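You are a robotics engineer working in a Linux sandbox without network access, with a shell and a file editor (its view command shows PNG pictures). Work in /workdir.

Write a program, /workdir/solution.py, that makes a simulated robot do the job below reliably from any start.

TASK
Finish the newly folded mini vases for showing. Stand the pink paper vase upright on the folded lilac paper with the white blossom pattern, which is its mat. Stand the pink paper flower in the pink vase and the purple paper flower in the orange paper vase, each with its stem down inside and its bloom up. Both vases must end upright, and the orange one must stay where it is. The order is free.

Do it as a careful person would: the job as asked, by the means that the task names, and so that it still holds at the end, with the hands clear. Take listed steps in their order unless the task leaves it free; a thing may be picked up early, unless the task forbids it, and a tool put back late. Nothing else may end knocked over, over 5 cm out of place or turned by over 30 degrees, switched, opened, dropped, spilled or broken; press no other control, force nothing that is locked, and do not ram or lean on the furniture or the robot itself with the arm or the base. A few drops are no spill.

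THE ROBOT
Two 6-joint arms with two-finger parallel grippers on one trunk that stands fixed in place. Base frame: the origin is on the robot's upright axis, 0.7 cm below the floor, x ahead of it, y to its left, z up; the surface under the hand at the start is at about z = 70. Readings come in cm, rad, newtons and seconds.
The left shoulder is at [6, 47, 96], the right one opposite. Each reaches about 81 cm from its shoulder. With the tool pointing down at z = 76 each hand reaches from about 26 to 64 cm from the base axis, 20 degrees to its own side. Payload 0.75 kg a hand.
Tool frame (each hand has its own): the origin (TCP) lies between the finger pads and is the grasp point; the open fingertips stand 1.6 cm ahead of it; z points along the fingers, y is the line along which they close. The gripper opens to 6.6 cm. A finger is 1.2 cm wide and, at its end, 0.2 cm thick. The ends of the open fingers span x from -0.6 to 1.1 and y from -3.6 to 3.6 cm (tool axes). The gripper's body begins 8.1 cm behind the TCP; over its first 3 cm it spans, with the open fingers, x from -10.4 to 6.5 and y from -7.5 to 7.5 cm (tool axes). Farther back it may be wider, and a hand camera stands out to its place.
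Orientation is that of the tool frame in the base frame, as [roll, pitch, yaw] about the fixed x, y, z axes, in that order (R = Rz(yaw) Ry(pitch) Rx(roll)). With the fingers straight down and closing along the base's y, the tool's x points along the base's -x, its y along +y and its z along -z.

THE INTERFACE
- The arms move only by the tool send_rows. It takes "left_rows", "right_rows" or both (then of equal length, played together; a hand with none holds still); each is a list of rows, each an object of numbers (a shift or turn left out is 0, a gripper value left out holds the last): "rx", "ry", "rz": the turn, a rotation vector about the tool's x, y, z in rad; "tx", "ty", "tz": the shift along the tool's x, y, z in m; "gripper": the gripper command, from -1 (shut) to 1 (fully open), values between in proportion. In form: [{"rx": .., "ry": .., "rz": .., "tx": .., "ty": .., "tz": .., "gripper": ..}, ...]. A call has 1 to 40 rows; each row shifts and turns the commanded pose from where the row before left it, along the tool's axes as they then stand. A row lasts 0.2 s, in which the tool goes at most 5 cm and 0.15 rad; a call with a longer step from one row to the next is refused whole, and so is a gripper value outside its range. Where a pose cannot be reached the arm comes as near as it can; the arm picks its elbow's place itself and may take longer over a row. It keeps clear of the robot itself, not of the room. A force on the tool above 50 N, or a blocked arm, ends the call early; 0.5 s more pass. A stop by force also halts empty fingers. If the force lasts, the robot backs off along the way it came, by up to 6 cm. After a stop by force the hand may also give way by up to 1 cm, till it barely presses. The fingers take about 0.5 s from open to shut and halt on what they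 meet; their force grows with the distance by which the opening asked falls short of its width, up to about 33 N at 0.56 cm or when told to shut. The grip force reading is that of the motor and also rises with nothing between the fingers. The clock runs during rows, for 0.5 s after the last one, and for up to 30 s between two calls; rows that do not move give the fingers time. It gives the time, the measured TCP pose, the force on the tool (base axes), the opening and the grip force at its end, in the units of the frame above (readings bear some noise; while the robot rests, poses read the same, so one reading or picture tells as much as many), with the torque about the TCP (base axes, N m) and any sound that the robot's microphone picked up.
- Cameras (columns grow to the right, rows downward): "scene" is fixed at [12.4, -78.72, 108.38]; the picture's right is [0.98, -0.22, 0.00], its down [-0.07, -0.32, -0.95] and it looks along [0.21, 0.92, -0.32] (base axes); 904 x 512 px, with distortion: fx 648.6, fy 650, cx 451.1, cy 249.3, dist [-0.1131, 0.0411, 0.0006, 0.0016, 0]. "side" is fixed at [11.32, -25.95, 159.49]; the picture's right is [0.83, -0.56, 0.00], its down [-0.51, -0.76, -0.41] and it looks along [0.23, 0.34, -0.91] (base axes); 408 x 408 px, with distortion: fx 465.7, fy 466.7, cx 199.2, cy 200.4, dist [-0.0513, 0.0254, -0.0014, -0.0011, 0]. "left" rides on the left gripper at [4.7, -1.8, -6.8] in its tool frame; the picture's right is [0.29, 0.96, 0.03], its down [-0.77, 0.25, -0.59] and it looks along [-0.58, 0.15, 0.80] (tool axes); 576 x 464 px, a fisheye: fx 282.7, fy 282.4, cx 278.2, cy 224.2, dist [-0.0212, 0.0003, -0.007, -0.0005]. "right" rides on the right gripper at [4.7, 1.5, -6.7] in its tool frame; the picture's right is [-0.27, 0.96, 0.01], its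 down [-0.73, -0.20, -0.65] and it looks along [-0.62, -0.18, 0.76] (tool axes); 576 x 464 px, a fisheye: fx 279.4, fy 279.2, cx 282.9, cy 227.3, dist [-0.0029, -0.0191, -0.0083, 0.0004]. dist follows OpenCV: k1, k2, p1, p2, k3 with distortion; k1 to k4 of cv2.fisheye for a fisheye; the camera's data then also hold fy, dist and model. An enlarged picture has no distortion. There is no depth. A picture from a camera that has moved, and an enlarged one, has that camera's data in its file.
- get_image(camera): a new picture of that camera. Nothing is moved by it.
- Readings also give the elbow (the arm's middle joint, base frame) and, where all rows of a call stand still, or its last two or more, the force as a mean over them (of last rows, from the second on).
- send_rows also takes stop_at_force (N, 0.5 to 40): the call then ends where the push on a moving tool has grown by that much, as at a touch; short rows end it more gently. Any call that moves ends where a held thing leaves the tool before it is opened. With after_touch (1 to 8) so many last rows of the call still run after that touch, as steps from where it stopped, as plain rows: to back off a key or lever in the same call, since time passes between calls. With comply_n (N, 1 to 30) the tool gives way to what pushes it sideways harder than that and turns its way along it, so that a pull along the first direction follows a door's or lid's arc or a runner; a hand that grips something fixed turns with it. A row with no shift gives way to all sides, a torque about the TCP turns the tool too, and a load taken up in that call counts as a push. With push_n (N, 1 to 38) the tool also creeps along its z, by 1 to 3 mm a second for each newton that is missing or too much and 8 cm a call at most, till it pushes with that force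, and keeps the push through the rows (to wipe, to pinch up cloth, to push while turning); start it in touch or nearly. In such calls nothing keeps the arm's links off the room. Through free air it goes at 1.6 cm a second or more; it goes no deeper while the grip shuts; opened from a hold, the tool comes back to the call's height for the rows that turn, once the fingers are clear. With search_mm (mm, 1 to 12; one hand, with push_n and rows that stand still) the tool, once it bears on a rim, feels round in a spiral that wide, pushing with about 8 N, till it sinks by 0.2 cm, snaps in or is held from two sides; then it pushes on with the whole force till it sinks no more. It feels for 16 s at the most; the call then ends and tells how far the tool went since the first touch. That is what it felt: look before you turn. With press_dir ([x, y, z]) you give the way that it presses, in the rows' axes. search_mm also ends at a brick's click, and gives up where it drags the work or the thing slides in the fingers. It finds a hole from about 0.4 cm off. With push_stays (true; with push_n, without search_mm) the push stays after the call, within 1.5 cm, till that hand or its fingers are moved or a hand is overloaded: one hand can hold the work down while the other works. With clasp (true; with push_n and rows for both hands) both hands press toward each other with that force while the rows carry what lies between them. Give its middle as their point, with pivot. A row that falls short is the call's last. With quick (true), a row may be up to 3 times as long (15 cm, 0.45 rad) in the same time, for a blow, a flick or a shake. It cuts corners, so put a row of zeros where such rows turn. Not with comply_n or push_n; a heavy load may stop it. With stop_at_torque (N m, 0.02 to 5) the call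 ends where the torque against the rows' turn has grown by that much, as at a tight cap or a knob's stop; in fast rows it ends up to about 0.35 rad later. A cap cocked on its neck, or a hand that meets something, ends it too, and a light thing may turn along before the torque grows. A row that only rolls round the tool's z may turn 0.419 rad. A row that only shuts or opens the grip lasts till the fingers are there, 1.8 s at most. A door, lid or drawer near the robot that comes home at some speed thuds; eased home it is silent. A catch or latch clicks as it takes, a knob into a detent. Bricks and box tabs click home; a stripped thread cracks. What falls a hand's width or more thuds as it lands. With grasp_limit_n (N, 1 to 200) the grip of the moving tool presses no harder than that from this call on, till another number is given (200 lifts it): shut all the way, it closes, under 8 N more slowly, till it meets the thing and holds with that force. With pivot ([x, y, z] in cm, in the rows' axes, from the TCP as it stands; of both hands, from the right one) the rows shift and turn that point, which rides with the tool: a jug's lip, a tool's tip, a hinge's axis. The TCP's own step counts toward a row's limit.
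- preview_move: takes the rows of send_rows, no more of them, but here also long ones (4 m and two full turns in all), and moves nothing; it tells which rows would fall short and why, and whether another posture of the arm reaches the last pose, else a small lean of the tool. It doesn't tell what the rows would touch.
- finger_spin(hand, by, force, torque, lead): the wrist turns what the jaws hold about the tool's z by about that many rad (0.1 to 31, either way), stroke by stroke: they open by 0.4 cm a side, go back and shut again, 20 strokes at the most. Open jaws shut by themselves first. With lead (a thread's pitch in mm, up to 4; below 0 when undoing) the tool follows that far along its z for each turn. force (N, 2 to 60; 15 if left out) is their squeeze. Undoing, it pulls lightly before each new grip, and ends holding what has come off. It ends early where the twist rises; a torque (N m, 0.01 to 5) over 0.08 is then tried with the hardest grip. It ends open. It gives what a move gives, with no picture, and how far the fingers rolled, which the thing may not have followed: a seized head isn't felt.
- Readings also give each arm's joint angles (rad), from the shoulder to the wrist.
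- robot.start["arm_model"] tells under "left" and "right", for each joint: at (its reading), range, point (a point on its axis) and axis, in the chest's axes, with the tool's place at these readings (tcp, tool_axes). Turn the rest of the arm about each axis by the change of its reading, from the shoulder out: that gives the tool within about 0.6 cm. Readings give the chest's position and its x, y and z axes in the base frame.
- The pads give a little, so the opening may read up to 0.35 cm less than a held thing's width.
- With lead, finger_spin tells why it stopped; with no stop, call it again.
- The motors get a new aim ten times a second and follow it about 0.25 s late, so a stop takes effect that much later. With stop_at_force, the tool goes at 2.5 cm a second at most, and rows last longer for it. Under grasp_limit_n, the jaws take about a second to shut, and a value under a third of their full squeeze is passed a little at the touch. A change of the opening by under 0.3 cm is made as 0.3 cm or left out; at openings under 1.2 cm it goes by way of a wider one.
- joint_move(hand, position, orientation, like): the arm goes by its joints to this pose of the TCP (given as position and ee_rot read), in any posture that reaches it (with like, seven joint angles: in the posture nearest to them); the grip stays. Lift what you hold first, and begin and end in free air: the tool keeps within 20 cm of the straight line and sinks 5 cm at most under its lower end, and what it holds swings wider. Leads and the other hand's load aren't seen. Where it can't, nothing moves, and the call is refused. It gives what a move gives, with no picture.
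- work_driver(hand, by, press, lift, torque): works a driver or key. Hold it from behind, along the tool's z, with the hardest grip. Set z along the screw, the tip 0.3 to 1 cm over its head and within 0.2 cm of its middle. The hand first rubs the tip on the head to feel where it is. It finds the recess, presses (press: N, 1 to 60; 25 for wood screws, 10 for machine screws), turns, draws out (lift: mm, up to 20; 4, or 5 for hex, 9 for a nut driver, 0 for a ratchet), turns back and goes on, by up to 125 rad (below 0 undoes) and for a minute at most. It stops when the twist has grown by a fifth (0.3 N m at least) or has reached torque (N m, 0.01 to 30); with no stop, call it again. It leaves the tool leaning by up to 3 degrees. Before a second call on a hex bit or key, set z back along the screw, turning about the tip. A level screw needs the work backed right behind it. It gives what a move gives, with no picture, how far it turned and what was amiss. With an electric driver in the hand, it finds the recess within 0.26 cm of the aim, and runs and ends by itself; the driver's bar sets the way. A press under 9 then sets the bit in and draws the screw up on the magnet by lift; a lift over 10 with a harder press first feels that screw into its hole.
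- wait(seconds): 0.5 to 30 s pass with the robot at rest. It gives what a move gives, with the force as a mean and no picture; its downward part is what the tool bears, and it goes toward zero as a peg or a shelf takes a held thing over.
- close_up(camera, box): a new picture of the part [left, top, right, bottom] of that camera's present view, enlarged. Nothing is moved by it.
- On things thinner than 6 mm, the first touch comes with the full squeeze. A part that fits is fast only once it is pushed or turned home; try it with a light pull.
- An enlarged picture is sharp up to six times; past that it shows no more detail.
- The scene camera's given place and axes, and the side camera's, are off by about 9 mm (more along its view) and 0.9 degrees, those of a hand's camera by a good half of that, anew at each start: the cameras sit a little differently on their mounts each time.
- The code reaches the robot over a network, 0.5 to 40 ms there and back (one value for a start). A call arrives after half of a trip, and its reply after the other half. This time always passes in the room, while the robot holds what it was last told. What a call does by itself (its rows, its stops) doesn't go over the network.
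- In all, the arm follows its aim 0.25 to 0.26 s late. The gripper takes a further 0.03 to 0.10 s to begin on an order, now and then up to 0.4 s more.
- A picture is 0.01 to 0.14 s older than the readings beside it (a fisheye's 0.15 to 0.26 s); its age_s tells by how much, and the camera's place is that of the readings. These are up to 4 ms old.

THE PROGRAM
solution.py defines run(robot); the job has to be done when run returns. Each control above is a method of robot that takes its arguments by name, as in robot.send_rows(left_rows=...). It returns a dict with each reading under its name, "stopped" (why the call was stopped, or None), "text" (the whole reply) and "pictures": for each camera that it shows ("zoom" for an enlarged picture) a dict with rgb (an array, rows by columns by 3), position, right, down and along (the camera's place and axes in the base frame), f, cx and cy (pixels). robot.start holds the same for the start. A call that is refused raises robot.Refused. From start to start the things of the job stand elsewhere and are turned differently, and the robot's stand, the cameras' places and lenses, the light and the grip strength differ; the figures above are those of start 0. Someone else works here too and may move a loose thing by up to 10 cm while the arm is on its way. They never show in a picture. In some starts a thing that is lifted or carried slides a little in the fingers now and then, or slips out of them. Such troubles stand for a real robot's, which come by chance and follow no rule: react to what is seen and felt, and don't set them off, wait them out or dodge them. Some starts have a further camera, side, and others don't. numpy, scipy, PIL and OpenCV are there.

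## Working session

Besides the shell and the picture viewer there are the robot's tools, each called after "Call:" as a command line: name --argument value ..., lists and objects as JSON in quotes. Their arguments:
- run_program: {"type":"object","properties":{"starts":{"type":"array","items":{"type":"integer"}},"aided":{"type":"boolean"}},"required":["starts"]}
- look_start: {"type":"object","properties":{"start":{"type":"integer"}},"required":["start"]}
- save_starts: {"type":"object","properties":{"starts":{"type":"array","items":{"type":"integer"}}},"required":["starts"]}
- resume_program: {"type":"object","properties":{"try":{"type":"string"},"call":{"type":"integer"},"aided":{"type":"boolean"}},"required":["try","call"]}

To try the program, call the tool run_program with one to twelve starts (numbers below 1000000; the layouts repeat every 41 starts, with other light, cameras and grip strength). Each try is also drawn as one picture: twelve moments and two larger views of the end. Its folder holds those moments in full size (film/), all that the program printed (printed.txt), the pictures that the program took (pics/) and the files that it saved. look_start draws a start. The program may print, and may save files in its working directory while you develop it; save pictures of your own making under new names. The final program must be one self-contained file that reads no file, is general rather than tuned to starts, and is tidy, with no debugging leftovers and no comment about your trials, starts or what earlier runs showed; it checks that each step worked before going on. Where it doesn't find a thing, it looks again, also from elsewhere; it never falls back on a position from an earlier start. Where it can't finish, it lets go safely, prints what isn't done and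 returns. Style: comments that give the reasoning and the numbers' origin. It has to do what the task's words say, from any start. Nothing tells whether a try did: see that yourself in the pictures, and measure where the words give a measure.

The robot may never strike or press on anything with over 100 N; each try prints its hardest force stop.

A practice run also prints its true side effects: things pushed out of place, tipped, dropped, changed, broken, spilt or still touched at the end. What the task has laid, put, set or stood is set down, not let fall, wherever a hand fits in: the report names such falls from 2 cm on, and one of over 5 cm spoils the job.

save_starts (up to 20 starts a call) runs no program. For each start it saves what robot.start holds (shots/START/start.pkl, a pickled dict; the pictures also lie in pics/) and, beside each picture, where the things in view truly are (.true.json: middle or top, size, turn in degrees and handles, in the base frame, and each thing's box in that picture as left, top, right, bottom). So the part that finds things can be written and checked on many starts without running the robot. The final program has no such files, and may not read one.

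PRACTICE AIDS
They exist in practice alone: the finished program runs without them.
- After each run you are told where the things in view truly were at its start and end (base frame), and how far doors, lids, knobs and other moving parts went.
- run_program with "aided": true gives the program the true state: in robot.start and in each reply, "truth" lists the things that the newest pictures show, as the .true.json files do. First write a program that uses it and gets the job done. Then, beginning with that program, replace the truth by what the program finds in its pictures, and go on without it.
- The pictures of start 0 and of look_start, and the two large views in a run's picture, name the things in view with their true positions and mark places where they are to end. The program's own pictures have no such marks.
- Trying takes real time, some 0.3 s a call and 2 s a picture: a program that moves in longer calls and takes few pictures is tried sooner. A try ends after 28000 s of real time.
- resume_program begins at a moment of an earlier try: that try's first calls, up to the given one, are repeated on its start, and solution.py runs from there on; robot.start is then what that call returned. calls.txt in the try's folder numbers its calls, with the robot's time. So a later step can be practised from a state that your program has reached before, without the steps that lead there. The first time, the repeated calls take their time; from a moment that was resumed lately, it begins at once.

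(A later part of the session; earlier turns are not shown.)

```bash
cd /workdir && wc -l src/*.py && cat dev/brief.sh dev/lg.sh dev/mk.sh dev/hook.py
```

```text
  162 src/1_geometry.py
  206 src/2_vision.py
  155 src/3_estimate.py
  206 src/4_arm.py
  312 src/5_scene.py
  292 src/6_plan.py
  214 src/7_job.py
 1547 total
#!/bin/bash
# usage: brief.sh RUNNO
for d in /workdir/runs/$1_start*; do echo "== $(basename $d)"; grep -E "PRINT|MOVE|TEXT|STOP|CRASH|REFUSED|pinch|END" $d/log.txt | grep -v "ready for\|held thing left" | sed -E 's/ z \[.*//; s/\[ *([0-9]+) +[0-9]+\] */\1 /; s/; the commanded.*//; s/MOVE the //; s/pinch.* ([^ ]+ [^ ]+ (True|False))/p \1/; s/PRINT //; s/ True//; s/ d -?[0-9.]+//; s/ cost//; s/p [^ ]+ /p /; s/ (InVase|OnMat)//' | cut -c1-140 | tr '\n' '|'; echo; done
#!/bin/bash
# usage: lg.sh RUN_startN from to
awk -v a=$2 -v b=$3 '{ if (match($0,/^\[ *[0-9]+/)) { n=substr($0,2,RLENGTH-1)+0; if (n>=a && n<=b) print } }' /workdir/runs/$1/log.txt | sed -E 's/\[#[^]]*\]//; s/np.float64//g; s/\[ *([0-9]+) +[0-9]+\] */\1 /' | cut -c1-${4:-200}
#!/bin/bash
# usage: mk.sh [hook files...]
cd /workdir
cat src/*.py | sed -e :a -e '/^\n*$/{$d;N;ba' -e '}' > dev/sol.py
cat dev/sol.py "$@" > solution.py
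python -m py_compile solution.py && wc -l dev/sol.py


# ======================= DEV HOOK (not part of the solution) =======================
import time as _time, pickle as _pickle, os as _os, traceback as _tb
_L = dict(f=None, n=0, clock=0.0, truth={}, ims=[], k=0)
def _log(*a):
    _L['f'].write(f"[{_L['n']:3d} {_L['clock']:5.0f}] " + ' '.join(str(x) for x in a) + '\n'); _L['f'].flush()
def _r(v, d=2): return np.round(np.asarray(v, float), d).tolist()
class _Robot:
    def __init__(s, r):
        s._r = r; s.Refused = r.Refused; s.start = r.start; s._t(r.start)
    def _t(s, rep):
        for t in rep.get('truth') or []:
            if 'centre' in t: _L['truth'][t['name']] = t
    def __getattr__(s, n):
        f = getattr(s._r, n)
        def g(**k):
            _L['n'] += 1
            try: rep = f(**k)
            except s.Refused as e:
                _log('REFUSED', n, e); raise
            _L['clock'] = rep.get('clock', _L['clock']); s._t(rep)
            if 'left_position' in rep: _L['last'] = rep
            if rep.get('stopped'): _log('STOPPED', rep['stopped'], '|', rep['text'][:600])
            elif n in ('send_rows', 'joint_move'):
                extra = [l for l in rep['text'].split('\n') if any(w in l.lower() for w in ('sound', 'heard', 'short', 'thud', 'click'))]
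                if extra: _log('TEXT', extra)
            return rep
        return g
def _wrap(cls, name):
    def deco(fn):
        old = getattr(cls, name)
        setattr(cls, name, lambda self, *a, **k: fn(old, self, *a, **k))
    return deco
def _overlay(fitter, fit, label):
    im = np.ascontiguousarray(fitter.picture.data['rgb']).copy()
    if fit:
        own, _, _ = fitter.outline(fit.pose)
        for p in fitter.picture.project(carried(fit.pose, own)):
            if np.abs(p).max() < 5000: cv2.circle(im, (int(p[0]), int(p[1])), 1, (0, 255, 255), -1)
    h, w = im.shape[:2]; m = min(h, w); im = cv2.resize(im[(h-m)//2:(h+m)//2, (w-m)//2:(w+m)//2], (300, 300), interpolation=cv2.INTER_AREA)
    cv2.putText(im, f"{_L['n']} {label}" + (f" {fit.seen:.2f} {fit.match:.2f}" if fit else ''), (3, 14), 0, .45, (255, 255, 0), 1)
    _os.makedirs('ov', exist_ok=True); _L['k'] += 1
    cv2.imwrite(f"ov/{_L['n']:03d}_{_L['k']:03d}.jpg", im[..., ::-1])
@_wrap(OutlineFitter, 'best')
def _(old, self, g, slack):
    fit = old(self, g, slack); _overlay(self, fit, '')
    _L.setdefault('fits', []).append(f"#{_L['n']}:" + (f"{fit.seen:.2f}/{fit.match:.2f}" if fit else '-'))
    return fit
def _fits():
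    s = ' '.join(_L.get('fits', [])); _L['fits'] = []; return s
@_wrap(Scene, 'note')
def _(old, self, thing, fits, *a, **k):
    ok = old(self, thing, fits, *a, **k)
    msg = f"  note {thing.name[4:]} {'held ' if thing.holder else ''}{'planted ' if thing.planted else ''}{ok} [{_fits()}]"
    if ok:
        c = self.points(thing, [thing.shape.middle])[0]; P = thing.pose()
        msg += ' err ' + ' '.join(f"{s.camera.name}:{s.error:.1f}" for s in self.estimate.sightings if s.place is thing.place) + f" of {len(fits)} at {_r(c,1)} tilt {np.degrees(np.arccos(P[2,2].clip(-1,1))):.0f}"
        t = _L['truth'].get(thing.name[4:].replace(' ', ' paper '))
        if t: msg += f" TRUE off {_r(c - t['centre'],1)} tilt {t.get('tilt')}"
        if thing.holder:
            g = inverse(P) @ thing.holder.tool(); msg += f" tip {_r(carried(g, FINGERTIP)[0])} z {_r(g[:3,2])} F {thing.holder.squeeze}"
    _log(msg); return ok
@_wrap(Scene, 'sight_fingers')
def _(old, self, arm):
    n = len(self.estimate.sightings); r = old(self, arm)
    _log('  fingers', _fits(), [round(s.error, 1) for s in self.estimate.sightings[n:]]); return r
@_wrap(Scene, 'find_mat')
def _(old, self, pics):
    ok = old(self, pics); t = _L['truth'].get('lilac blossom paper')
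    _log('  mat', ok, self.mat and (_r(origin(self.mat.pose), 1), round(self.mat.length, 1), t and ('TRUE off', _r(origin(self.mat.pose) - t['centre'], 1)))); return ok
@_wrap(Scene, 'survey')
def _(old, self, *a, **k):
    _log('SURVEY'); r = old(self, *a, **k); _log(f'  table {self.estimate.table:.2f} scale {self.estimate.scale:.3f} clutter {len(self.clutter)}'); return r
@_wrap(Arm, 'settle')
def _(old, self, goal, *a, **k):
    n = _L['n']; r = old(self, goal, *a, **k)
    _log('  settle', _L['n'] - n, 'calls; off', _r(carried(self.tool(), FINGERTIP)[0] - carried(goal, FINGERTIP)[0]), 'F', _L['last'][self.name + '_ft_force']); return r
@_wrap(Arm, 'follow')
def _(old, self, path, *a, **k):
    q0, a0 = self.joints, self.aim
    try: return old(self, path, *a, **k)
    finally: _L.setdefault('mv', []).append((self.name, _L['n'], q0, a0, np.atleast_2d(path)[-1], self.aim, self.joints))
@_wrap(Arm, 'set_fingers')
def _(old, self, gap):
    g0 = self.gap; r = old(self, gap); _L['ask'] = gap
    if gap < g0 or self.squeeze > .3: _L.setdefault('fg', []).append(f"{'^' * int(gap > g0)}{self.gap / self.estimate.scale:.2f}:{self.squeeze}")
    return r
@_wrap(Arm, 'pinch')
def _(old, self, w):
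    _L['fg'] = []; r = old(self, w)
    low = carried(self.tool(), finger_shape(self.gap).points)[:, 2].min() - self.estimate.table
    _log('  pinch', ' '.join(_L['fg'][-4:]), r, f"d {self.gap - _L['ask']:.2f} low {low:.2f}"); return r
@_wrap(Job, 'travel')
def _(old, self, arm, goal, *a, **k):
    r = old(self, arm, goal, *a, **k); _log('  travel', arm.name, _r(origin(goal), 1), 'off', _r(difference(arm.tool(), goal)[:3]), 'q', _r(arm.joints)); return r
_bm = best_move
def best_move(scene, thing, *a, **k):
    t = _time.process_time(); m = _bm(scene, thing, *a, **k)
    _log('MOVE', thing.name, m.arm.name, type(m.target).__name__, f'cost {m.cost:.1f}', 'z', _r(m.grip[:3, 2]), 'x', _r(m.grip[:3, 0]), f'{_time.process_time() - t:.1f}s'); return m
@_wrap(Job, '__init__')
def _(old, self, robot):
    old(self, robot); _L['job'] = self
_print = print
def print(*a): _print(*a); _log('PRINT', *a)
_run = run
def run(robot):
    _L['f'] = open('log.txt', 'w'); t = _time.time()
    try: _run(_Robot(robot))
    except Exception: _log('CRASH', _tb.format_exc()); _print('CRASH')
    finally:
        _log('END real', round(_time.time() - t), 'cpu', round(_time.process_time()))
        _pickle.dump(_L.get('mv'), open('mv.pkl', 'wb'))
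        np.save('clutter.npy', _L['job'].scene.clutter)
def _state(thing):
    return _L['truth'].get(thing.vase.name[4:].replace(' ', ' paper ')), _L['truth'].get(thing.name[4:].replace(' ', ' paper '))
@_wrap(Job, 'release')
def _(old, self, arm, thing):
    if not thing.planted or not all(_state(thing)): return old(self, arm, thing)
    v0, f0 = _state(thing); P = thing.pose(); r = old(self, arm, thing); v, f = _state(thing)
    _log(f"PRINT REL v{v['tilt']}/{length(np.subtract(v['centre'], v0['centre'])):.1f} f{f['tilt']}/z{f['foot_top_z'][0] - v0['foot_top_z'][0]:.1f} y{np.subtract(f0['centre'], v0['centre']) @ (P[:3, 1] * (1, 1, 0)):.1f}>{np.subtract(f['centre'], v['centre']) @ (P[:3, 1] * (1, 1, 0)):.1f} q{(np.degrees(np.arctan2(P[1, 1], P[0, 1])) - v0['yaw'] + 45) % 90 - 45:.0f}"); return r
```

```bash
cd /workdir && cat src/1_geometry.py src/2_vision.py
```

```text
"""Stand the pink paper vase on its mat, and a paper flower in each of the two vases.

A vase's mouth leaves a flower some 3 mm of room, while the hands are read up to 2 cm wrong. So
the program fits outline models of the things to enlarged pictures, and solves from all of these
sightings together for the things' places and for the errors of the cameras and the arms. A flower
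is taken with the hand leaning over its bloom: once the stem hangs down, the hand still points a
little downward and stays off the table. What no arm can bring to its goal in one grip is first
set down somewhere handier.

Lengths are in cm and angles in rad. Poses are 4 x 4 matrices; most helpers also take stacks.
"""
import contextlib
import itertools
from collections import namedtuple

import cv2
import numpy as np
from scipy.spatial import cKDTree
from scipy.spatial.transform import Rotation

X, Y, Z = np.eye(3)


class Setback(Exception):
    """A step did not work. The job goes on with a fresh look at the table."""


# ---------------------------------------------------------------------------------------------
# Poses
# ---------------------------------------------------------------------------------------------

def shift(offset):
    offset = np.asarray(offset, float)
    pose = np.tile(np.eye(4), offset.shape[:-1] + (1, 1))
    pose[..., :3, 3] = offset
    return pose


def turn(axis, angle=1.0):
    """The turn by the rotation vector axis * angle."""
    vector = np.asarray(axis, float) * np.asarray(angle, float)[..., None]
    pose = shift(np.zeros_like(vector))
    matrix = Rotation.from_rotvec(vector.reshape(-1, 3)).as_matrix()
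    pose[..., :3, :3] = matrix.reshape(vector.shape + (3,))
    return pose


def origin(pose):
    return pose[..., :3, 3]


def inverse(pose):
    return np.linalg.inv(pose)


def carried(pose, points):
    """Points of a pose's own frame, in the frame that the pose is given in."""
    return np.atleast_2d(points) @ pose[..., :3, :3].swapaxes(-1, -2) + origin(pose)[..., None, :]


def nudged(pose, change):
    """The pose shifted by change[:3] and turned about its own origin by change[3:]."""
    at = origin(pose)
    return shift(at + change[..., :3]) @ turn(change[..., 3:]) @ shift(-at) @ pose


def difference(pose, base):
    """The change that nudges base into pose."""
    matrix = pose[..., :3, :3] @ base[..., :3, :3].swapaxes(-1, -2)
    vector = Rotation.from_matrix(matrix.reshape(-1, 3, 3)).as_rotvec().reshape(matrix.shape[:-1])
    return np.concatenate([origin(pose) - origin(base), vector], -1)


def length(vectors):
    return np.linalg.norm(vectors, axis=-1)


def unit(vectors):
    return vectors / length(vectors)[..., None]


def ramp(value, zero, one):
    return np.clip((value - zero) / (one - zero), 0, 1)


def circle(steps):
    return np.arange(steps) * 2 * np.pi / steps


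# ---------------------------------------------------------------------------------------------
# Shapes. The figures are the things' proportions, measured from their outlines, for a flower
# 10 cm long. Vases and flowers share one scale, which is found from the pictures.
# ---------------------------------------------------------------------------------------------

VASE_HEIGHT = 5.33
VASE_RADIUS = 2.17          # to the belly and the flaps' tips, across the faces
STEM_END = -4.98            # a flower's x runs from the stem's end to the bloom, its y to the leaf
STEM_DEPTH = 0.93           # the stem is a strip that stands on its edge
FINGERTIP = np.array([0.32, 0.0, 1.6])      # middle of the fingers' end edges, in the tool frame
TIP_WIDTH = 0.98
FULL_GAP = 6.6


class Shape:
    """Convex parts, each with the name of the mask that it shows in ("own": its own colour)."""

    def __init__(self, parts, shows=lambda points: np.ones(len(points), bool)):
        self.points = np.concatenate([points for points, _ in parts])
        ends = np.cumsum([len(points) for points, _ in parts])
        self.parts = [(np.arange(end - len(points), end), mask)
                      for end, (points, mask) in zip(ends, parts)]
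        self.shows = shows      # tells real edges from those where the model is cut off
        self.middle = (self.points.min(0) + self.points.max(0)) / 2
        coloured = np.concatenate([points for points, mask in parts if mask != "green"])
        self.coloured_middle = (coloured.min(0) + coloured.max(0)) / 2


def vase_shape():
    """A square foot, a belly, four flaps and the dark square of the mouth; z is its axis."""
    quarters = turn(Z, circle(4))
    body = [(1.65, 1.65, 0), (2.155, 0.1, 1.29), (2.155, -0.1, 1.29), (1.515, 1.23, 4.68),
            (1.515, -1.23, 4.68), (1.18, 1.18, VASE_HEIGHT)]
    flap = [(1.18, 1.18, VASE_HEIGHT), (1.18, -1.18, VASE_HEIGHT), (1.57, 1.45, 4.39),
            (1.57, -1.45, 4.39), (VASE_RADIUS, 0, 3.52)]
    return Shape([(carried(quarters, body).reshape(-1, 3), "own"),
                  (carried(quarters, (1.12, 1.12, VASE_HEIGHT)).reshape(-1, 3), "mouth")]
                 + [(points, "own") for points in carried(quarters, flap)])


def flower_parts():
    """A wavy stem, a leaf and seven petals, lying on z = 0."""
    stem = [[(x, y + side * half, z) for side in (-1, 1) for z in (low, high)]
            for x, y, half, low, high in (
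                (STEM_END, 0.02, 0.10, 0.02, 0.93), (-4.0, -0.09, 0.13, 0.02, 0.93),
                (-3.2, -0.20, 0.15, 0.02, 0.92), (-2.2, -0.44, 0.17, 0.02, 0.92),
                (-1.2, -0.44, 0.19, 0.02, 0.92), (-0.2, -0.38, 0.20, 0.03, 0.93),
                (0.6, -0.20, 0.22, 0.04, 0.93), (1.4, 0.0, 0.21, 0.09, 0.97),
                (3.13, 0.0, 0.19, 0.20, 1.05))]
    leaf = [(x, y + side, z + edge * half) for side in (-0.015, 0.015) for edge in (-1, 1)
            for x, y, z, half in ((-3.27, -0.10, 0.46, 0.45), (-1.98, 0.37, 0.54, 0.43),
                                  (-0.86, 0.79, 0.60, 0.39), (-0.06, 1.08, 0.65, 0.02))]
    petal = [(0, 0, 1.14), (0, 0, 0), (1.94, 0, 0), (1.77, 0.37, 0.43), (1.77, -0.37, 0.43),
             (1.33, 0.61, 0.94), (1.33, -0.61, 0.94)]
    petals = carried(shift(3.09 * X) @ turn(Z, 0.831 * np.arange(-3, 4)), petal)
    return ([(np.array(a + b), "green") for a, b in zip(stem, stem[1:])]
            + [(np.array(leaf), "green")] + [(points, "own") for points in petals])


def finger_shape(gap):
    """The last 3 cm of both fingers, in the tool frame."""
    corners = [(-0.17, 0, 1.6), (0.81, 0, 1.6), (-0.17, 0.17, 1.6), (0.81, 0.17, 1.6),
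               (-1.25, 0.29, -1.5), (1.72, 0.29, -1.5), (-1.25, 1.57, -1.5), (1.42, 1.57, -1.5)]
    return Shape([(np.array([(x, side * (gap / 2 + y), z) for x, y, z in corners]), "finger")
                  for side in (-1, 1)], shows=lambda points: points[:, 2] > -1.2)


VASE = vase_shape()
FLOWER = Shape(flower_parts())
FLOWER_TOP = Shape([part for part in flower_parts() if part[0][:, 0].min() > -0.5],
                   shows=lambda points: points[:, 0] > 0.4)     # what stands out of a vase


# ---------------------------------------------------------------------------------------------
# Pictures and outline fitting
# ---------------------------------------------------------------------------------------------

# Hue (degrees), its half range and the least saturation of each paper, with the table as white.
# The ranges end short of the red (about 4), yellow (53) and lilac (-59) things around.
COLOURS = {"pink": (-21, 20, 0.24), "purple": (-95, 22, 0.27), "orange": (28, 14, 0.45),
           "green": (86, 28, 0.24)}


class Picture:
    def __init__(self, data):
        self.data = data
        self.focal = np.array([data["f"], data.get("fy", data["f"])])
        self.centre = np.array([data["cx"], data["cy"]])
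        self.size = np.array(data["rgb"].shape[1::-1])
        rgb = cv2.GaussianBlur(data["rgb"].astype(np.float32), (0, 0), 0.8)
        self.rgb = rgb / self.table_colour(rgb[::4, ::4].reshape(-1, 3))
        self.hue, self.saturation, self.value = cv2.split(cv2.cvtColor(self.rgb, cv2.COLOR_RGB2HSV))
        self.masks = {}

    @staticmethod
    def table_colour(pixels):
        """The table is the bright, nearly grey surface: dividing by it removes the colour cast."""
        high, low = pixels.max(1), pixels.min(1)
        grey = (high - low < 0.3 * high) & (high > 0.4 * np.percentile(high, 97))
        unclipped = grey & (high < 250)
        if unclipped.sum() > 0.3 * grey.sum():
            grey = unclipped
        if not grey.any():
            return np.float32(200)
        return np.median(pixels[grey & (high >= np.median(high[grey]))], 0)

    def mask(self, name):
        """How much each pixel belongs to a class, from 0 to 1."""
        if name not in self.masks:
            if name == "robot":
                mask = ramp(self.value, 0.5, 0.35) * ramp(self.saturation, 0.4, 0.3)
            elif name == "finger":
                mask = ramp(self.value, 0.7, 0.3)
            elif name == "mouth":
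                mask = ramp(self.value, 0.55, 0.2) * ramp(self.saturation, 0.15, 0.3)
            else:
                hue, spread, least = COLOURS[name]
                away = np.abs((self.hue - hue + 180) % 360 - 180)
                mask = (ramp(away, spread + 4, spread - 4) * ramp(self.value, 0.04, 0.08)
                        * ramp(self.saturation, least - 0.08, least + 0.08))
            self.masks[name] = mask.astype(np.float32)
        return self.masks[name]

    def project(self, points):
        """Pixels of points in the camera's frame (x right, y down, z along)."""
        flat = points[..., :2] / np.maximum(points[..., 2:], 0.1)
        model, k = self.data.get("model"), self.data.get("dist")
        if model == "fisheye":
            aside = length(points[..., :2])[..., None] + 1e-9
            angle = np.minimum(np.arctan2(aside, points[..., 2:]), 1.4)
            flat = points[..., :2] / aside * angle * np.polyval([*k[::-1], 1], angle ** 2)
        elif model:
            flat = flat * np.polyval([k[1], k[0], 1], length(flat)[..., None] ** 2)
        return flat * self.focal + self.centre

    def ray(self, pixel):
        """The direction, in the camera's frame, that a pixel of a whole picture looks in."""
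        flat = ((np.asarray(pixel) - self.centre) / self.focal).reshape(1, 1, 2)
        lens = cv2.fisheye if self.data.get("model") == "fisheye" else cv2
        dist = np.array(self.data.get("dist", [0.0] * 4), float)
        return unit(np.append(lens.undistortPoints(flat, np.eye(3), dist).ravel(), 1))

    def holds(self, pixels, border=0):
        return ((pixels >= border) & (pixels <= self.size - 1 - border)).all(-1)


def sampled(image, pixels):
    return cv2.remap(image, pixels.astype(np.float32), None, cv2.INTER_LINEAR,
                     borderMode=cv2.BORDER_REPLICATE)


def paint_hull(canvas, pixels):
    hull = cv2.convexHull(np.round(np.clip(pixels, -4000, 4000) * 8).astype(np.int32))
    cv2.fillConvexPoly(canvas, hull, 1, shift=3)


# pose: the thing in the camera's frame; information: inverse covariance of a nudge of it;
# seen: share of the outline that lies on an edge; match: the same, of what the robot doesn't hide.
Fit = namedtuple("Fit", "pose information seen match")


class OutlineFitter:
    """Fits one shape to one enlarged picture."""

    def __init__(self, picture, shape, colour, scale):
        self.picture, self.shape, self.scale = picture, shape, scale
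        self.parts = [(index, colour if mask == "own" else mask) for index, mask in shape.parts]

    def points(self, pose):
        return carried(pose, self.shape.points * self.scale)

    def pixels_per_cm(self, pose):
        depth = carried(pose, self.shape.middle * self.scale)[0, 2]
        return self.picture.focal[0] / max(depth, 1.0)

    def slide(self, pose, slack):
        """Shift the pose across the view to where its area covers its colours best."""
        picture, density = self.picture, self.pixels_per_cm(pose)
        zoom = min(1.0, 6 / density)       # 6 px a cm still show the stem
        pad = int(slack * density * zoom) + 1
        size = np.maximum(np.round(picture.size * zoom), 1).astype(int)
        pixels = picture.project(self.points(pose)) * size / picture.size + pad
        hidden = cv2.resize(picture.mask("robot"), size, interpolation=cv2.INTER_AREA)
        score = 0
        for name in sorted({name for _, name in self.parts} - {"mouth"}):
            area = np.zeros(size[::-1] + 2 * pad, np.float32)
            for index, mask in self.parts:
                if mask == name:
                    paint_hull(area, pixels[index])
            ring = cv2.dilate(area, np.ones((7, 7))) - area
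            found = cv2.resize(picture.mask(name), size, interpolation=cv2.INTER_AREA)
            # Its colour inside counts for it, any other against it; the robot's black is neutral.
            inside = found - 0.5 * np.clip(1 - found - hidden, 0, 1)
            score = (score + cv2.matchTemplate(area, inside, cv2.TM_CCORR)
                     - 0.6 * cv2.matchTemplate(ring, found, cv2.TM_CCORR))
        row, column = np.unravel_index(score.argmax(), score.shape)
        offset = np.array([pad - column, pad - row, 0]) / zoom / density
        return score.max() / zoom ** 2, shift(offset) @ pose

    def outline(self, pose):
        """Points every 1.5 mm round the outline: own place, outward normal in the picture, mask."""
        picture = self.picture
        corners = picture.project(self.points(pose))
        covered = np.zeros(picture.size[::-1], np.uint8)
        edges = []
        for index, mask in self.parts:
            hull = index[cv2.convexHull(corners[index].astype(np.float32), returnPoints=False)[:, 0]]
            edges += [(a, b, mask) for a, b in zip(hull, np.roll(hull, -1))]
            if mask != "mouth":
                paint_hull(covered, corners[hull])
        first, last, masks = map(np.array, zip(*edges))
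        along = corners[last] - corners[first]
        counts = np.round(length(along) / (0.15 * self.pixels_per_cm(pose))).clip(0, 60).astype(int)
        edge = np.repeat(np.arange(len(edges)), counts)
        share = np.concatenate([(np.arange(n) + 0.5) / max(n, 1) for n in counts])[:, None]
        own = self.shape.points[first[edge]] * (1 - share) + self.shape.points[last[edge]] * share
        normals = unit(along[edge, ::-1] * (1, -1))
        beside = np.round(picture.project(carried(pose, own * self.scale)) + 2 * normals)
        column, row = beside.clip(0, picture.size - 1).astype(int).T
        free = (covered[row, column] == 0) | (masks[edge] == "mouth") | ~picture.holds(beside)
        keep = free & self.shape.shows(own)
        return own[keep] * self.scale, normals[keep], masks[edge][keep]

    def edges_near(self, pixels, normals, masks, reach):
        """Along each normal, where the mask ends: that pixel, whether it does, whether in view."""
        steps = np.arange(-17, 18) * max(reach / 14, 0.7)
        lines = pixels[:, None] + steps[:, None] * normals[:, None]
        profile = np.zeros(lines.shape[:2], np.float32)
        for name in set(masks):
            profile[masks == name] = sampled(self.picture.mask(name), lines[masks == name])
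        robot = sampled(self.picture.mask("robot"), lines) * (masks != "finger")[:, None]
        between = ((steps[1:] + steps[:-1]) / 2).astype(np.float32)
        window = np.array([[0.5, 0.9, 1, 0.9, 0.5]], np.float32)
        drop = cv2.filter2D(-np.diff(profile), -1, window)
        moment = cv2.filter2D(-np.diff(profile) * between, -1, window)
        best = (drop * np.exp(-0.5 * (between / max(reach, 2)) ** 2))[:, 2:-3].argmax(1) + 2
        each = np.arange(len(best))
        offset = moment[each, best] / np.maximum(drop[each, best], 1e-3)
        inside = self.picture.holds(pixels, border=3)
        # An edge against the robot may be the robot's own, so it is left out.
        found = inside & (drop[each, best] > 0.45) & (robot[each, best + 3] < 0.5)
        return pixels + offset[:, None] * normals, found, inside & (robot[:, 20] < 0.5)

    def refine(self, guess):
        """Pull the outline onto the edges, searching ever less far; None if it finds too few."""
        pose = guess
        # A weak pull to the guess steadies what one view cannot tell: depth and tilt.
        leash = 1 / np.array([2, 2, 1 + 0.1 * guess[2, 3], 0.15, 0.15, 0.15]) ** 2
        for reach in (0.6, 0.5, 0.4, 0.3, 0.2, 0.15, 0.1, 0.1):
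            own, normals, masks = self.outline(pose)
            if len(own) < 20:
                return None
            density = self.pixels_per_cm(pose)
            pixels = self.picture.project(carried(pose, own))
            edges, found, in_view = self.edges_near(pixels, normals, masks, reach * density)
            if found.sum() < 20:
                return None
            noise = max(0.05, reach / 2, 1 / density)
            for _ in range(3):
                points = carried(pose, own)
                pixels = self.picture.project(points)
                miss = ((edges - pixels) * normals).sum(1) / density
                moved = self.picture.project(points + 0.01 * np.eye(3)[:, None]) - pixels
                slope = (moved * normals).sum(2).T / 0.01 / density
                slope = np.hstack([slope, np.cross(points - origin(pose), slope)])
                weight = found / (noise ** 2 + 2 * miss ** 2)
                information = slope.T @ (slope * weight[:, None])
                pull = slope.T @ (weight * miss) - leash * difference(pose, guess)
                pose = nudged(pose, np.linalg.solve(information + np.diag(leash), pull))
        good = (found & (np.abs(miss) < max(0.07, 1 / density))).sum()
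        return Fit(pose, information, good / len(own), good / max((in_view | found).sum(), 1))

    def best(self, guesses, slack):
        """The best fit from the few guesses that cover the colours best, or None."""
        slid = sorted((self.slide(guess, slack) for guess in guesses), key=lambda pair: -pair[0])
        fits = [self.refine(pose) for score, pose in slid[:3] if score > 0]
        return max((fit for fit in fits if fit), key=lambda fit: fit.seen, default=None)
```

```bash
cd /workdir && cat src/3_estimate.py src/4_arm.py
```

```text
# ---------------------------------------------------------------------------------------------
# One estimate of everything that is uncertain
# ---------------------------------------------------------------------------------------------

class Estimate:
    """Robust least squares over all sightings so far.

    The unknowns are the errors of cameras and arms, the table's height, the things' scale, and a
    place for each look at a thing, since it may have been moved between two looks.
    """

    def __init__(self):
        self.values, self.means, self.spreads = np.zeros((3, 0))
        self.sightings = []
        # Only loose guesses for a table and for mini vases; the cameras settle both.
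        self.table_index = self.unknowns([10.0], [75.0])
        self.scale_index = self.unknowns([0.2], [1.05])

    table = property(lambda self: self.values[self.table_index[0]])
    scale = property(lambda self: self.values[self.scale_index[0]])

    def unknowns(self, spreads, means=0.0):
        index = len(self.values) + np.arange(len(spreads))
        means = np.broadcast_to(means, len(spreads))
        self.values, self.means = np.append(self.values, means), np.append(self.means, means)
        self.spreads = np.append(self.spreads, spreads)
        return index

    def solve(self):
        for step in range(12):
            matrix = np.diag(self.spreads ** -2)
            pull = (self.means - self.values) / self.spreads ** 2
            for sighting in self.sightings:
                index = sighting.index
                trials = np.tile(self.values, (len(index) + 1, 1))
                trials[np.arange(len(index)) + 1, index] += 1e-5
                misses = sighting.miss(trials)
                slope = (misses[1:] - misses[0]).T / 1e-5
                # A new sighting is far off at first, so outliers are discounted only later.
                trusted = step < 2 and sighting.error is None
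                weight = 1.0 if trusted else 1 / (1 + misses[0] @ misses[0] / 25)
                matrix[np.ix_(index, index)] += weight * slope.T @ slope
                pull[index] -= weight * slope.T @ misses[0]
            change = np.linalg.solve(matrix, pull)
            self.values = self.values + change
            if step >= 2 and change @ pull < 0.05:
                break
        for sighting in self.sightings:
            sighting.error = length(sighting.miss(self.values))

    def add(self, sightings):
        """Take in new sightings, and return those that agree with the rest."""
        kept, before = list(sightings), self.values
        self.sightings += kept
        while kept:
            self.solve()
            worst = max(kept, key=lambda sighting: sighting.error)
            if worst.error < 7:       # standard deviations over six numbers; about 2.5 is usual
                break
            kept.remove(worst)
            self.sightings.remove(worst)
            self.values = before
            for sighting in kept:
                sighting.error = None
        return kept


class Place:
    """An unknown pose near a guess: over the table or, with a holder, in that arm's tool frame."""

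    def __init__(self, estimate, guess, spreads, holder=None):
        self.estimate, self.holder = estimate, holder
        self.guess = inverse(holder.tool()) @ guess if holder else shift(-estimate.table * Z) @ guess
        self.own_index = estimate.unknowns(spreads)
        self.index = np.append(self.own_index, holder.index if holder else estimate.table_index)

    def pose(self, values=None, joints=None):
        values = self.estimate.values if values is None else values
        frame = (self.holder.tool(joints, values) if self.holder
                 else shift(values[..., self.estimate.table_index] * Z))
        return frame @ nudged(self.guess, values[..., self.own_index])


class Sighting:
    """What one fit tells: the pose of a place in a camera's frame, up to the things' scale."""

    def __init__(self, camera, place, fit, scale=None):
        self.camera, self.place, self.fit, self.scale = camera, place, fit, scale
        self.camera_joints = camera.arm and camera.arm.joints
        self.holder_joints = place.holder and place.holder.joints
        self.scale_index = place.estimate.scale_index
        self.index = np.unique(np.concatenate([camera.index, place.index, self.scale_index]))
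        self.error = None
        # However sharp the edges: the models are good to 0.5 % in size and half a degree, and an
        # arm's joint readings to about 0.6 mm and 0.15 degrees at the hand.
        distance, ray = length(origin(fit.pose)), unit(origin(fit.pose))
        across = 0.03
        if camera.arm is not place.holder:
            across = np.hypot(0.06, 0.0025 * distance if camera.arm else 0)
        floor = np.diag([across ** 2] * 3 + [0.01 ** 2] * 3)
        floor[:3, :3] += np.outer(ray, ray) * (0.005 * distance) ** 2
        covariance = np.linalg.inv(fit.information + 1e-4 * np.eye(6)) + floor
        self.weights = np.linalg.inv(np.linalg.cholesky((covariance + covariance.T) / 2))

    def miss(self, values):
        pose = (inverse(self.camera.pose(values, self.camera_joints))
                @ self.place.pose(values, self.holder_joints))
        if self.scale:
            pose[..., :3, 3] *= self.scale / values[..., self.scale_index]
        return difference(pose, self.fit.pose) @ self.weights.T


class Camera:
    def __init__(self, robot, name, estimate, arm=None):
        self.robot, self.name, self.estimate, self.arm = robot, name, estimate, arm
        data = robot.start["pictures"][name]
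        self.lens = Picture(data)
        given = shift(data["position"])
        axes = np.column_stack([data["right"], data["down"], data["along"]])
        given[:3, :3] = Rotation.from_matrix(axes).as_matrix()
        self.mount = inverse(arm.tool()) @ given if arm else given
        # The stated errors: 9 mm and 0.9 degrees, more along the view; half that on a hand.
        self.own_index = estimate.unknowns([0.5, 0.5, 1.2] + [0.009] * 3 if arm
                                           else [0.7, 0.7, 1.5] + [0.014] * 3)
        self.index = np.append(self.own_index, arm.index) if arm else self.own_index

    def pose(self, values=None, joints=None):
        values = self.estimate.values if values is None else values
        pose = self.mount @ nudged(np.eye(4), values[..., self.own_index])
        return self.arm.tool(joints, values) @ pose if self.arm else pose

    def pixels(self, points):
        """Where points of the base frame fall in the whole picture, and whether they are in it."""
        points = carried(inverse(self.pose()), points)
        pixels = self.lens.project(points)
        # Beyond 58 degrees from its axis a fisheye's picture is black.
        return pixels, self.lens.holds(pixels) & (unit(points)[..., 2] > 0.53)

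    def picture(self):
        return Picture(self.robot.get_image(camera=self.name)["pictures"][self.name])

    def close_up(self, points, margin):
        """An enlarged picture of these points and a margin round them; None if out of view."""
        if self.pixels(points)[1].mean() < 0.3:
            return None
        sideways = margin * self.pose()[:3, :2].T
        pixels, _ = self.pixels(np.concatenate([points + side for side in (*sideways, *-sideways)]))
        low, high = pixels.min(0).clip(0, self.lens.size), pixels.max(0).clip(0, self.lens.size)
        try:
            reply = self.robot.close_up(camera=self.name, box=[float(v) for v in (*low, *high)])
        except self.robot.Refused:
            return None
        return Picture(reply["pictures"]["zoom"])


# ---------------------------------------------------------------------------------------------
# The arms
# ---------------------------------------------------------------------------------------------

JOINTS = [0, 1, 3, 4, 5, 6]     # the third of the seven readings is a joint that cannot move
BRISK, LADEN, GENTLE, SLOW = 3.0, 2.1, 1.0, 0.35    # cm a row at the most; a row lasts 0.2 s
LEAST_STEP = 0.3        # the gripper makes no smaller changes
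LOOSE = 0.6             # opening by this much sets a held thing free
TOUCHING, HOLDING = 0.35, 0.9       # N; empty fingers read up to 0.3, a thing weighs some 0.02


class Arm:
    """Waist, shoulder, elbow, and a roll-pitch-roll wrist whose axes meet in one point."""

    def __init__(self, robot, name, estimate):
        self.robot, self.name, self.estimate = robot, name, estimate
        model = robot.start["arm_model"][name]
        shoulder, elbow, wrist = np.array(model["point"])[[1, 3, 5]]
        self.shoulder = shoulder + robot.start["chest position"]
        self.upper, self.fore, self.hand = length(np.diff([shoulder, elbow, wrist, model["tcp"]], axis=0))
        # The upper arm is cranked: at a reading of zero the elbow stands this far forward.
        self.crank = np.arccos((elbow - shoulder)[2] / self.upper) * np.sign(
            np.cross(Z, elbow - shoulder) @ model["axis"][1]) - model["at"][1]
        self.mirror = np.sign(model["axis"][0][2])      # waist and rolls count the other way on one arm
        self.limits = np.array(model["range"])[JOINTS].T
        # The true hand is off by an error in each joint's zero, most at the wrist, and by a shift.
        self.index = estimate.unknowns([0.025, 0.012, 0.012, 0.06, 0.05, 0.05, 0.6, 0.6, 0.4])
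        self.read(robot.start)
        self.aim = self.joints
        self.other = None
        # Friction stops a joint short of its aim, by this much when it moves down (first row) or
        # up its scale. The shoulder bears the arm's weight. These are refined as the arm moves.
        self.lag = np.array([[-2, -26, -3, -3, -3, -4], [2, 8, 8, 3, 3, 4]]) / 1000

    def read(self, reply):
        self.joints = np.array(reply[self.name + "_joint angles"])[JOINTS]
        self.gap = reply[self.name + "_finger_gap"]
        self.squeeze = reply[self.name + "_grip_force"]

    def links(self, joints):
        """Elbow and tool pose of the faultless arm."""
        waist, lift, bend, roll, pitch, spin = np.moveaxis(joints, -1, 0)
        root = shift(self.shoulder) @ turn(Z, self.mirror * waist)
        elbow = root @ turn(Y, lift + self.crank) @ shift(self.upper * Z)
        wrist = elbow @ turn(Y, bend - self.crank) @ shift(self.fore * Z)
        return elbow, (wrist @ turn(Z, self.mirror * roll) @ turn(Y, pitch)
                       @ turn(Z, self.mirror * spin) @ shift(self.hand * Z))

    def tool(self, joints=None, values=None):
        """Where the tool truly is at these joint readings."""
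        errors = (self.estimate.values if values is None else values)[..., self.index]
        joints = self.joints if joints is None else joints
        return shift(errors[..., 6:]) @ self.links(joints + errors[..., :6])[1]

    def wrist_joints(self, wrist):
        """Readings of waist, shoulder and elbow that bring the wrist there, or nearest to it."""
        errors = self.estimate.values[self.index]
        x, y, z = np.moveaxis(wrist - errors[6:] - self.shoulder, -1, 0)
        cosine = (x * x + y * y + z * z - self.upper ** 2 - self.fore ** 2) / (2 * self.upper * self.fore)
        bend = np.arccos(np.clip(cosine, -1, 1))
        lift = (np.arctan2(np.hypot(x, y), z)
                - np.arctan2(self.fore * np.sin(bend), self.upper + self.fore * np.cos(bend)))
        return np.stack([self.mirror * np.arctan2(y, x), lift - self.crank, bend + self.crank], -1) - errors[:3]

    def solve(self, pose):
        """Joint readings for a true tool pose. The wrist always bends the same way, so that no
        path has to pass through the straight wrist, where both rolls would have to flip."""
        errors = self.estimate.values[self.index]
        first = self.wrist_joints(origin(pose) - self.hand * pose[..., :3, 2])
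        waist, lift, bend = np.moveaxis(first + errors[:3], -1, 0)
        rest = turn(Y, -lift - bend) @ turn(Z, -self.mirror * waist) @ pose
        last = np.stack([self.mirror * np.arctan2(rest[..., 1, 2], rest[..., 0, 2]),
                         np.arccos(np.clip(rest[..., 2, 2], -1, 1)),
                         self.mirror * np.arctan2(rest[..., 2, 1], -rest[..., 2, 0])], -1)
        return np.concatenate([first, last - errors[3:6]], -1)

    def leeway(self, joints):
        """The least angle left to a joint's end, the stretched elbow or the straight wrist."""
        low, high = self.limits.copy()
        low[2], low[4] = self.crank + 0.15, 0.15
        return np.minimum(joints - low, high - joints).min(-1)

    def balls(self, joints, gap):
        """Centres and radii of balls that fill the fingers, the gripper and the arm."""
        side = gap / 2
        pairs = [(0.3, side + 0.2, 1.0, 0.6), (0.3, side + 0.6, -0.5, 1.1),         # fingertips
                 (-0.6, side + 1.1, -2.5, 1.1), (1.1, side + 1.1, -2.5, 1.1),
                 (-1.2, side + 1.6, -5.2, 1.5), (1.7, side + 1.6, -5.2, 1.5),
                 (0.3, 6.0, -9.0, 2.2), (-1.5, 2.3, -9.3, 2.2), (1.3, 2.3, -9.3, 2.2),     # rail
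                 (5.5, 1.4, -8.1, 1.8),                                             # hand camera
                 (-9.7, 1.0, -11.5, 1.9), (-7.2, 1.0, -12.4, 1.9)]                  # bracket
        own = np.array([(x, sign * y, z, radius) for x, y, z, radius in pairs for sign in (-1, 1)]
                       + [(-4, 0, -12.5, 2.3), (-0.7, 0, -12.5, 2.8), (0, 0, -16, 3.4),
                          (0, 0, -self.hand, 3.8)])
        hand = carried(self.tool(joints), own[:, :3])
        elbow = origin(self.links(joints)[0])[..., None, :]
        shares = np.linspace(0, 1, 6)[1:-1, None]
        arm = [elbow + (hand[..., -1:, :] - elbow) * shares, elbow,
               elbow + (self.shoulder - elbow) * shares]
        return np.concatenate([hand] + arm, -2), np.append(own[:, 3], [4.5] * 9)

    def send(self, rows, **options):
        for first in range(0, len(rows), 40):
            reply = self.robot.send_rows(**{self.name + "_rows": rows[first:first + 40]}, **options)
            self.read(reply)
            self.other.read(reply)
            if reply["stopped"]:
                # A stop resets the aims that rows count from to where the hands are.
                self.aim, self.other.aim = self.joints, self.other.joints
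                raise Setback(f"the {self.name} arm stopped: {reply['stopped']}")

    def follow(self, path, pace):
        """Go along a path of joint readings, easing in and out, and aiming ahead of the friction."""
        path = np.vstack([self.joints, path])
        poses = self.links(path)[1]
        steps = difference(poses[1:], poses[:-1])
        # Turning the hand or a joint counts as if it swung a lever of 28 or 22 cm.
        way = np.append(0, np.cumsum(1e-6 + np.max([length(steps[:, :3]), 28 * length(steps[:, 3:]),
                                                    22 * np.abs(np.diff(path, axis=0)).max(1)], 0)))
        count = int(way[-1] / pace) + 4
        speed = np.minimum(np.minimum(np.arange(count) + 1, count - np.arange(count)), 4)
        marks = np.cumsum(speed) / speed.sum() * way[-1]
        stations = np.column_stack([np.interp(marks, way, column) for column in path.T])
        lead, sense, rows = self.aim - self.joints, np.zeros(6, int), []
        for previous, station in zip([self.joints, *stations], stations):
            moving = station != previous
            sense[moving] = np.sign(station - previous)[moving]
            lead[moving] = self.lag[(sense + 1) // 2, range(6)][moving]
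            rows += self.rows_to(station + lead)
        self.send(rows + [{"tx": 0.0}])     # without a still row, the rest of the way comes in the next call
        short = path[-1] - self.joints
        if np.abs(short).max() > 0.06:      # far more than friction leaves
            self.aim = self.joints
            raise Setback(f"the {self.name} arm did not get where it was sent")
        # Part of a miss is chance, and part is the arm's weight, which acts whichever way it goes.
        self.lag += (0.35 * np.abs(sense) + np.outer([-0.15, 0.15], sense)) * short.clip(-0.01, 0.01)

    def rows_to(self, aim):
        """The row that takes the aim there; two or more where one would be too long."""
        step = inverse(self.links(self.aim)[1]) @ self.links(aim)[1]
        change = difference(step, np.eye(4))
        if length(change[:3]) > 4.8 or length(change[3:]) > 0.145:
            return self.rows_to((self.aim + aim) / 2) + self.rows_to(aim)
        self.aim = aim
        return [dict(zip(("tx", "ty", "tz", "rx", "ry", "rz"),
                         map(float, (*change[:3] / 100, *change[3:]))))]

    def line(self, goal):
        """Joint readings along the straight way to a pose; None if it leaves the arm's range."""
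        start = self.tool()
        shares = np.linspace(0, 1, 13)[1:, None]
        path = self.solve(nudged(start, difference(goal, start) * shares))
        jump = np.abs(np.diff([self.joints, *path], axis=0)).max()
        return path if self.leeway(path).min() > 0 and jump < 0.4 else None

    def glide(self, goal, pace=GENTLE):
        path = self.line(goal)
        if path is None:
            raise Setback(f"the {self.name} arm cannot go on from here")
        self.follow(path, pace)

    def settle(self, goal):
        """Glide to a pose, and correct till the fingertips are within 1.2 mm of their goal."""
        lag = self.lag.copy()
        self.glide(goal, SLOW)
        joints = self.solve(goal)
        for _ in range(5):
            if length(carried(goal, FINGERTIP) - carried(self.tool(), FINGERTIP))[0] < 0.12:
                return
            # The readings step by 1.5 mrad; a joint that near is better left at rest.
            self.follow(np.where(np.abs(joints - self.joints) > 0.0015, joints, self.joints), SLOW)
        self.lag = lag      # something may be in the way, which must not be learnt as friction

    def set_fingers(self, gap):
        # A light thing that rocks between the fingers is taken for lost, which only ends the call.
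        with contextlib.suppress(Setback):
            self.send([{"gripper": float(min(2 * gap / FULL_GAP - 1, 1))}])
        if abs(self.gap - gap) > LEAST_STEP / 2:        # now and then the gripper begins 0.4 s late
            self.read(self.robot.wait(seconds=0.5))

    def open_to(self, gap):
        """Set the opening; a small first step lets go without a flick."""
        for step in (min(self.gap + LOOSE, gap), gap, gap):
            if abs(step - self.gap) > LEAST_STEP:
                self.set_fingers(step)

    def pinch(self, widest):
        """Close till a light squeeze is felt. False if there is nothing of about this width.

        The paper dents under a few newtons, less than the robot's own force limit lets pass at
        the touch. So the gap is set by position: down to the widest that the thing can be, then
        1 mm tighter each time, coming from a wider gap to make so small a change.
        """
        for gap in widest - 0.1 * np.arange(9):
            steps = max(int((self.gap - gap) / LEAST_STEP) - 1, 2)
            self.set_fingers(gap + steps * LEAST_STEP)
            for _ in range(steps):
                # Fingers that halt wider than asked go on to their full squeeze. A step that is
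                # asked short, and rounded up by the gripper, keeps them from that.
                if self.gap > gap + LEAST_STEP / 2:
                    self.set_fingers(self.gap - 0.75 * LEAST_STEP)
                if self.squeeze > HOLDING:
                    return True
        return False
```

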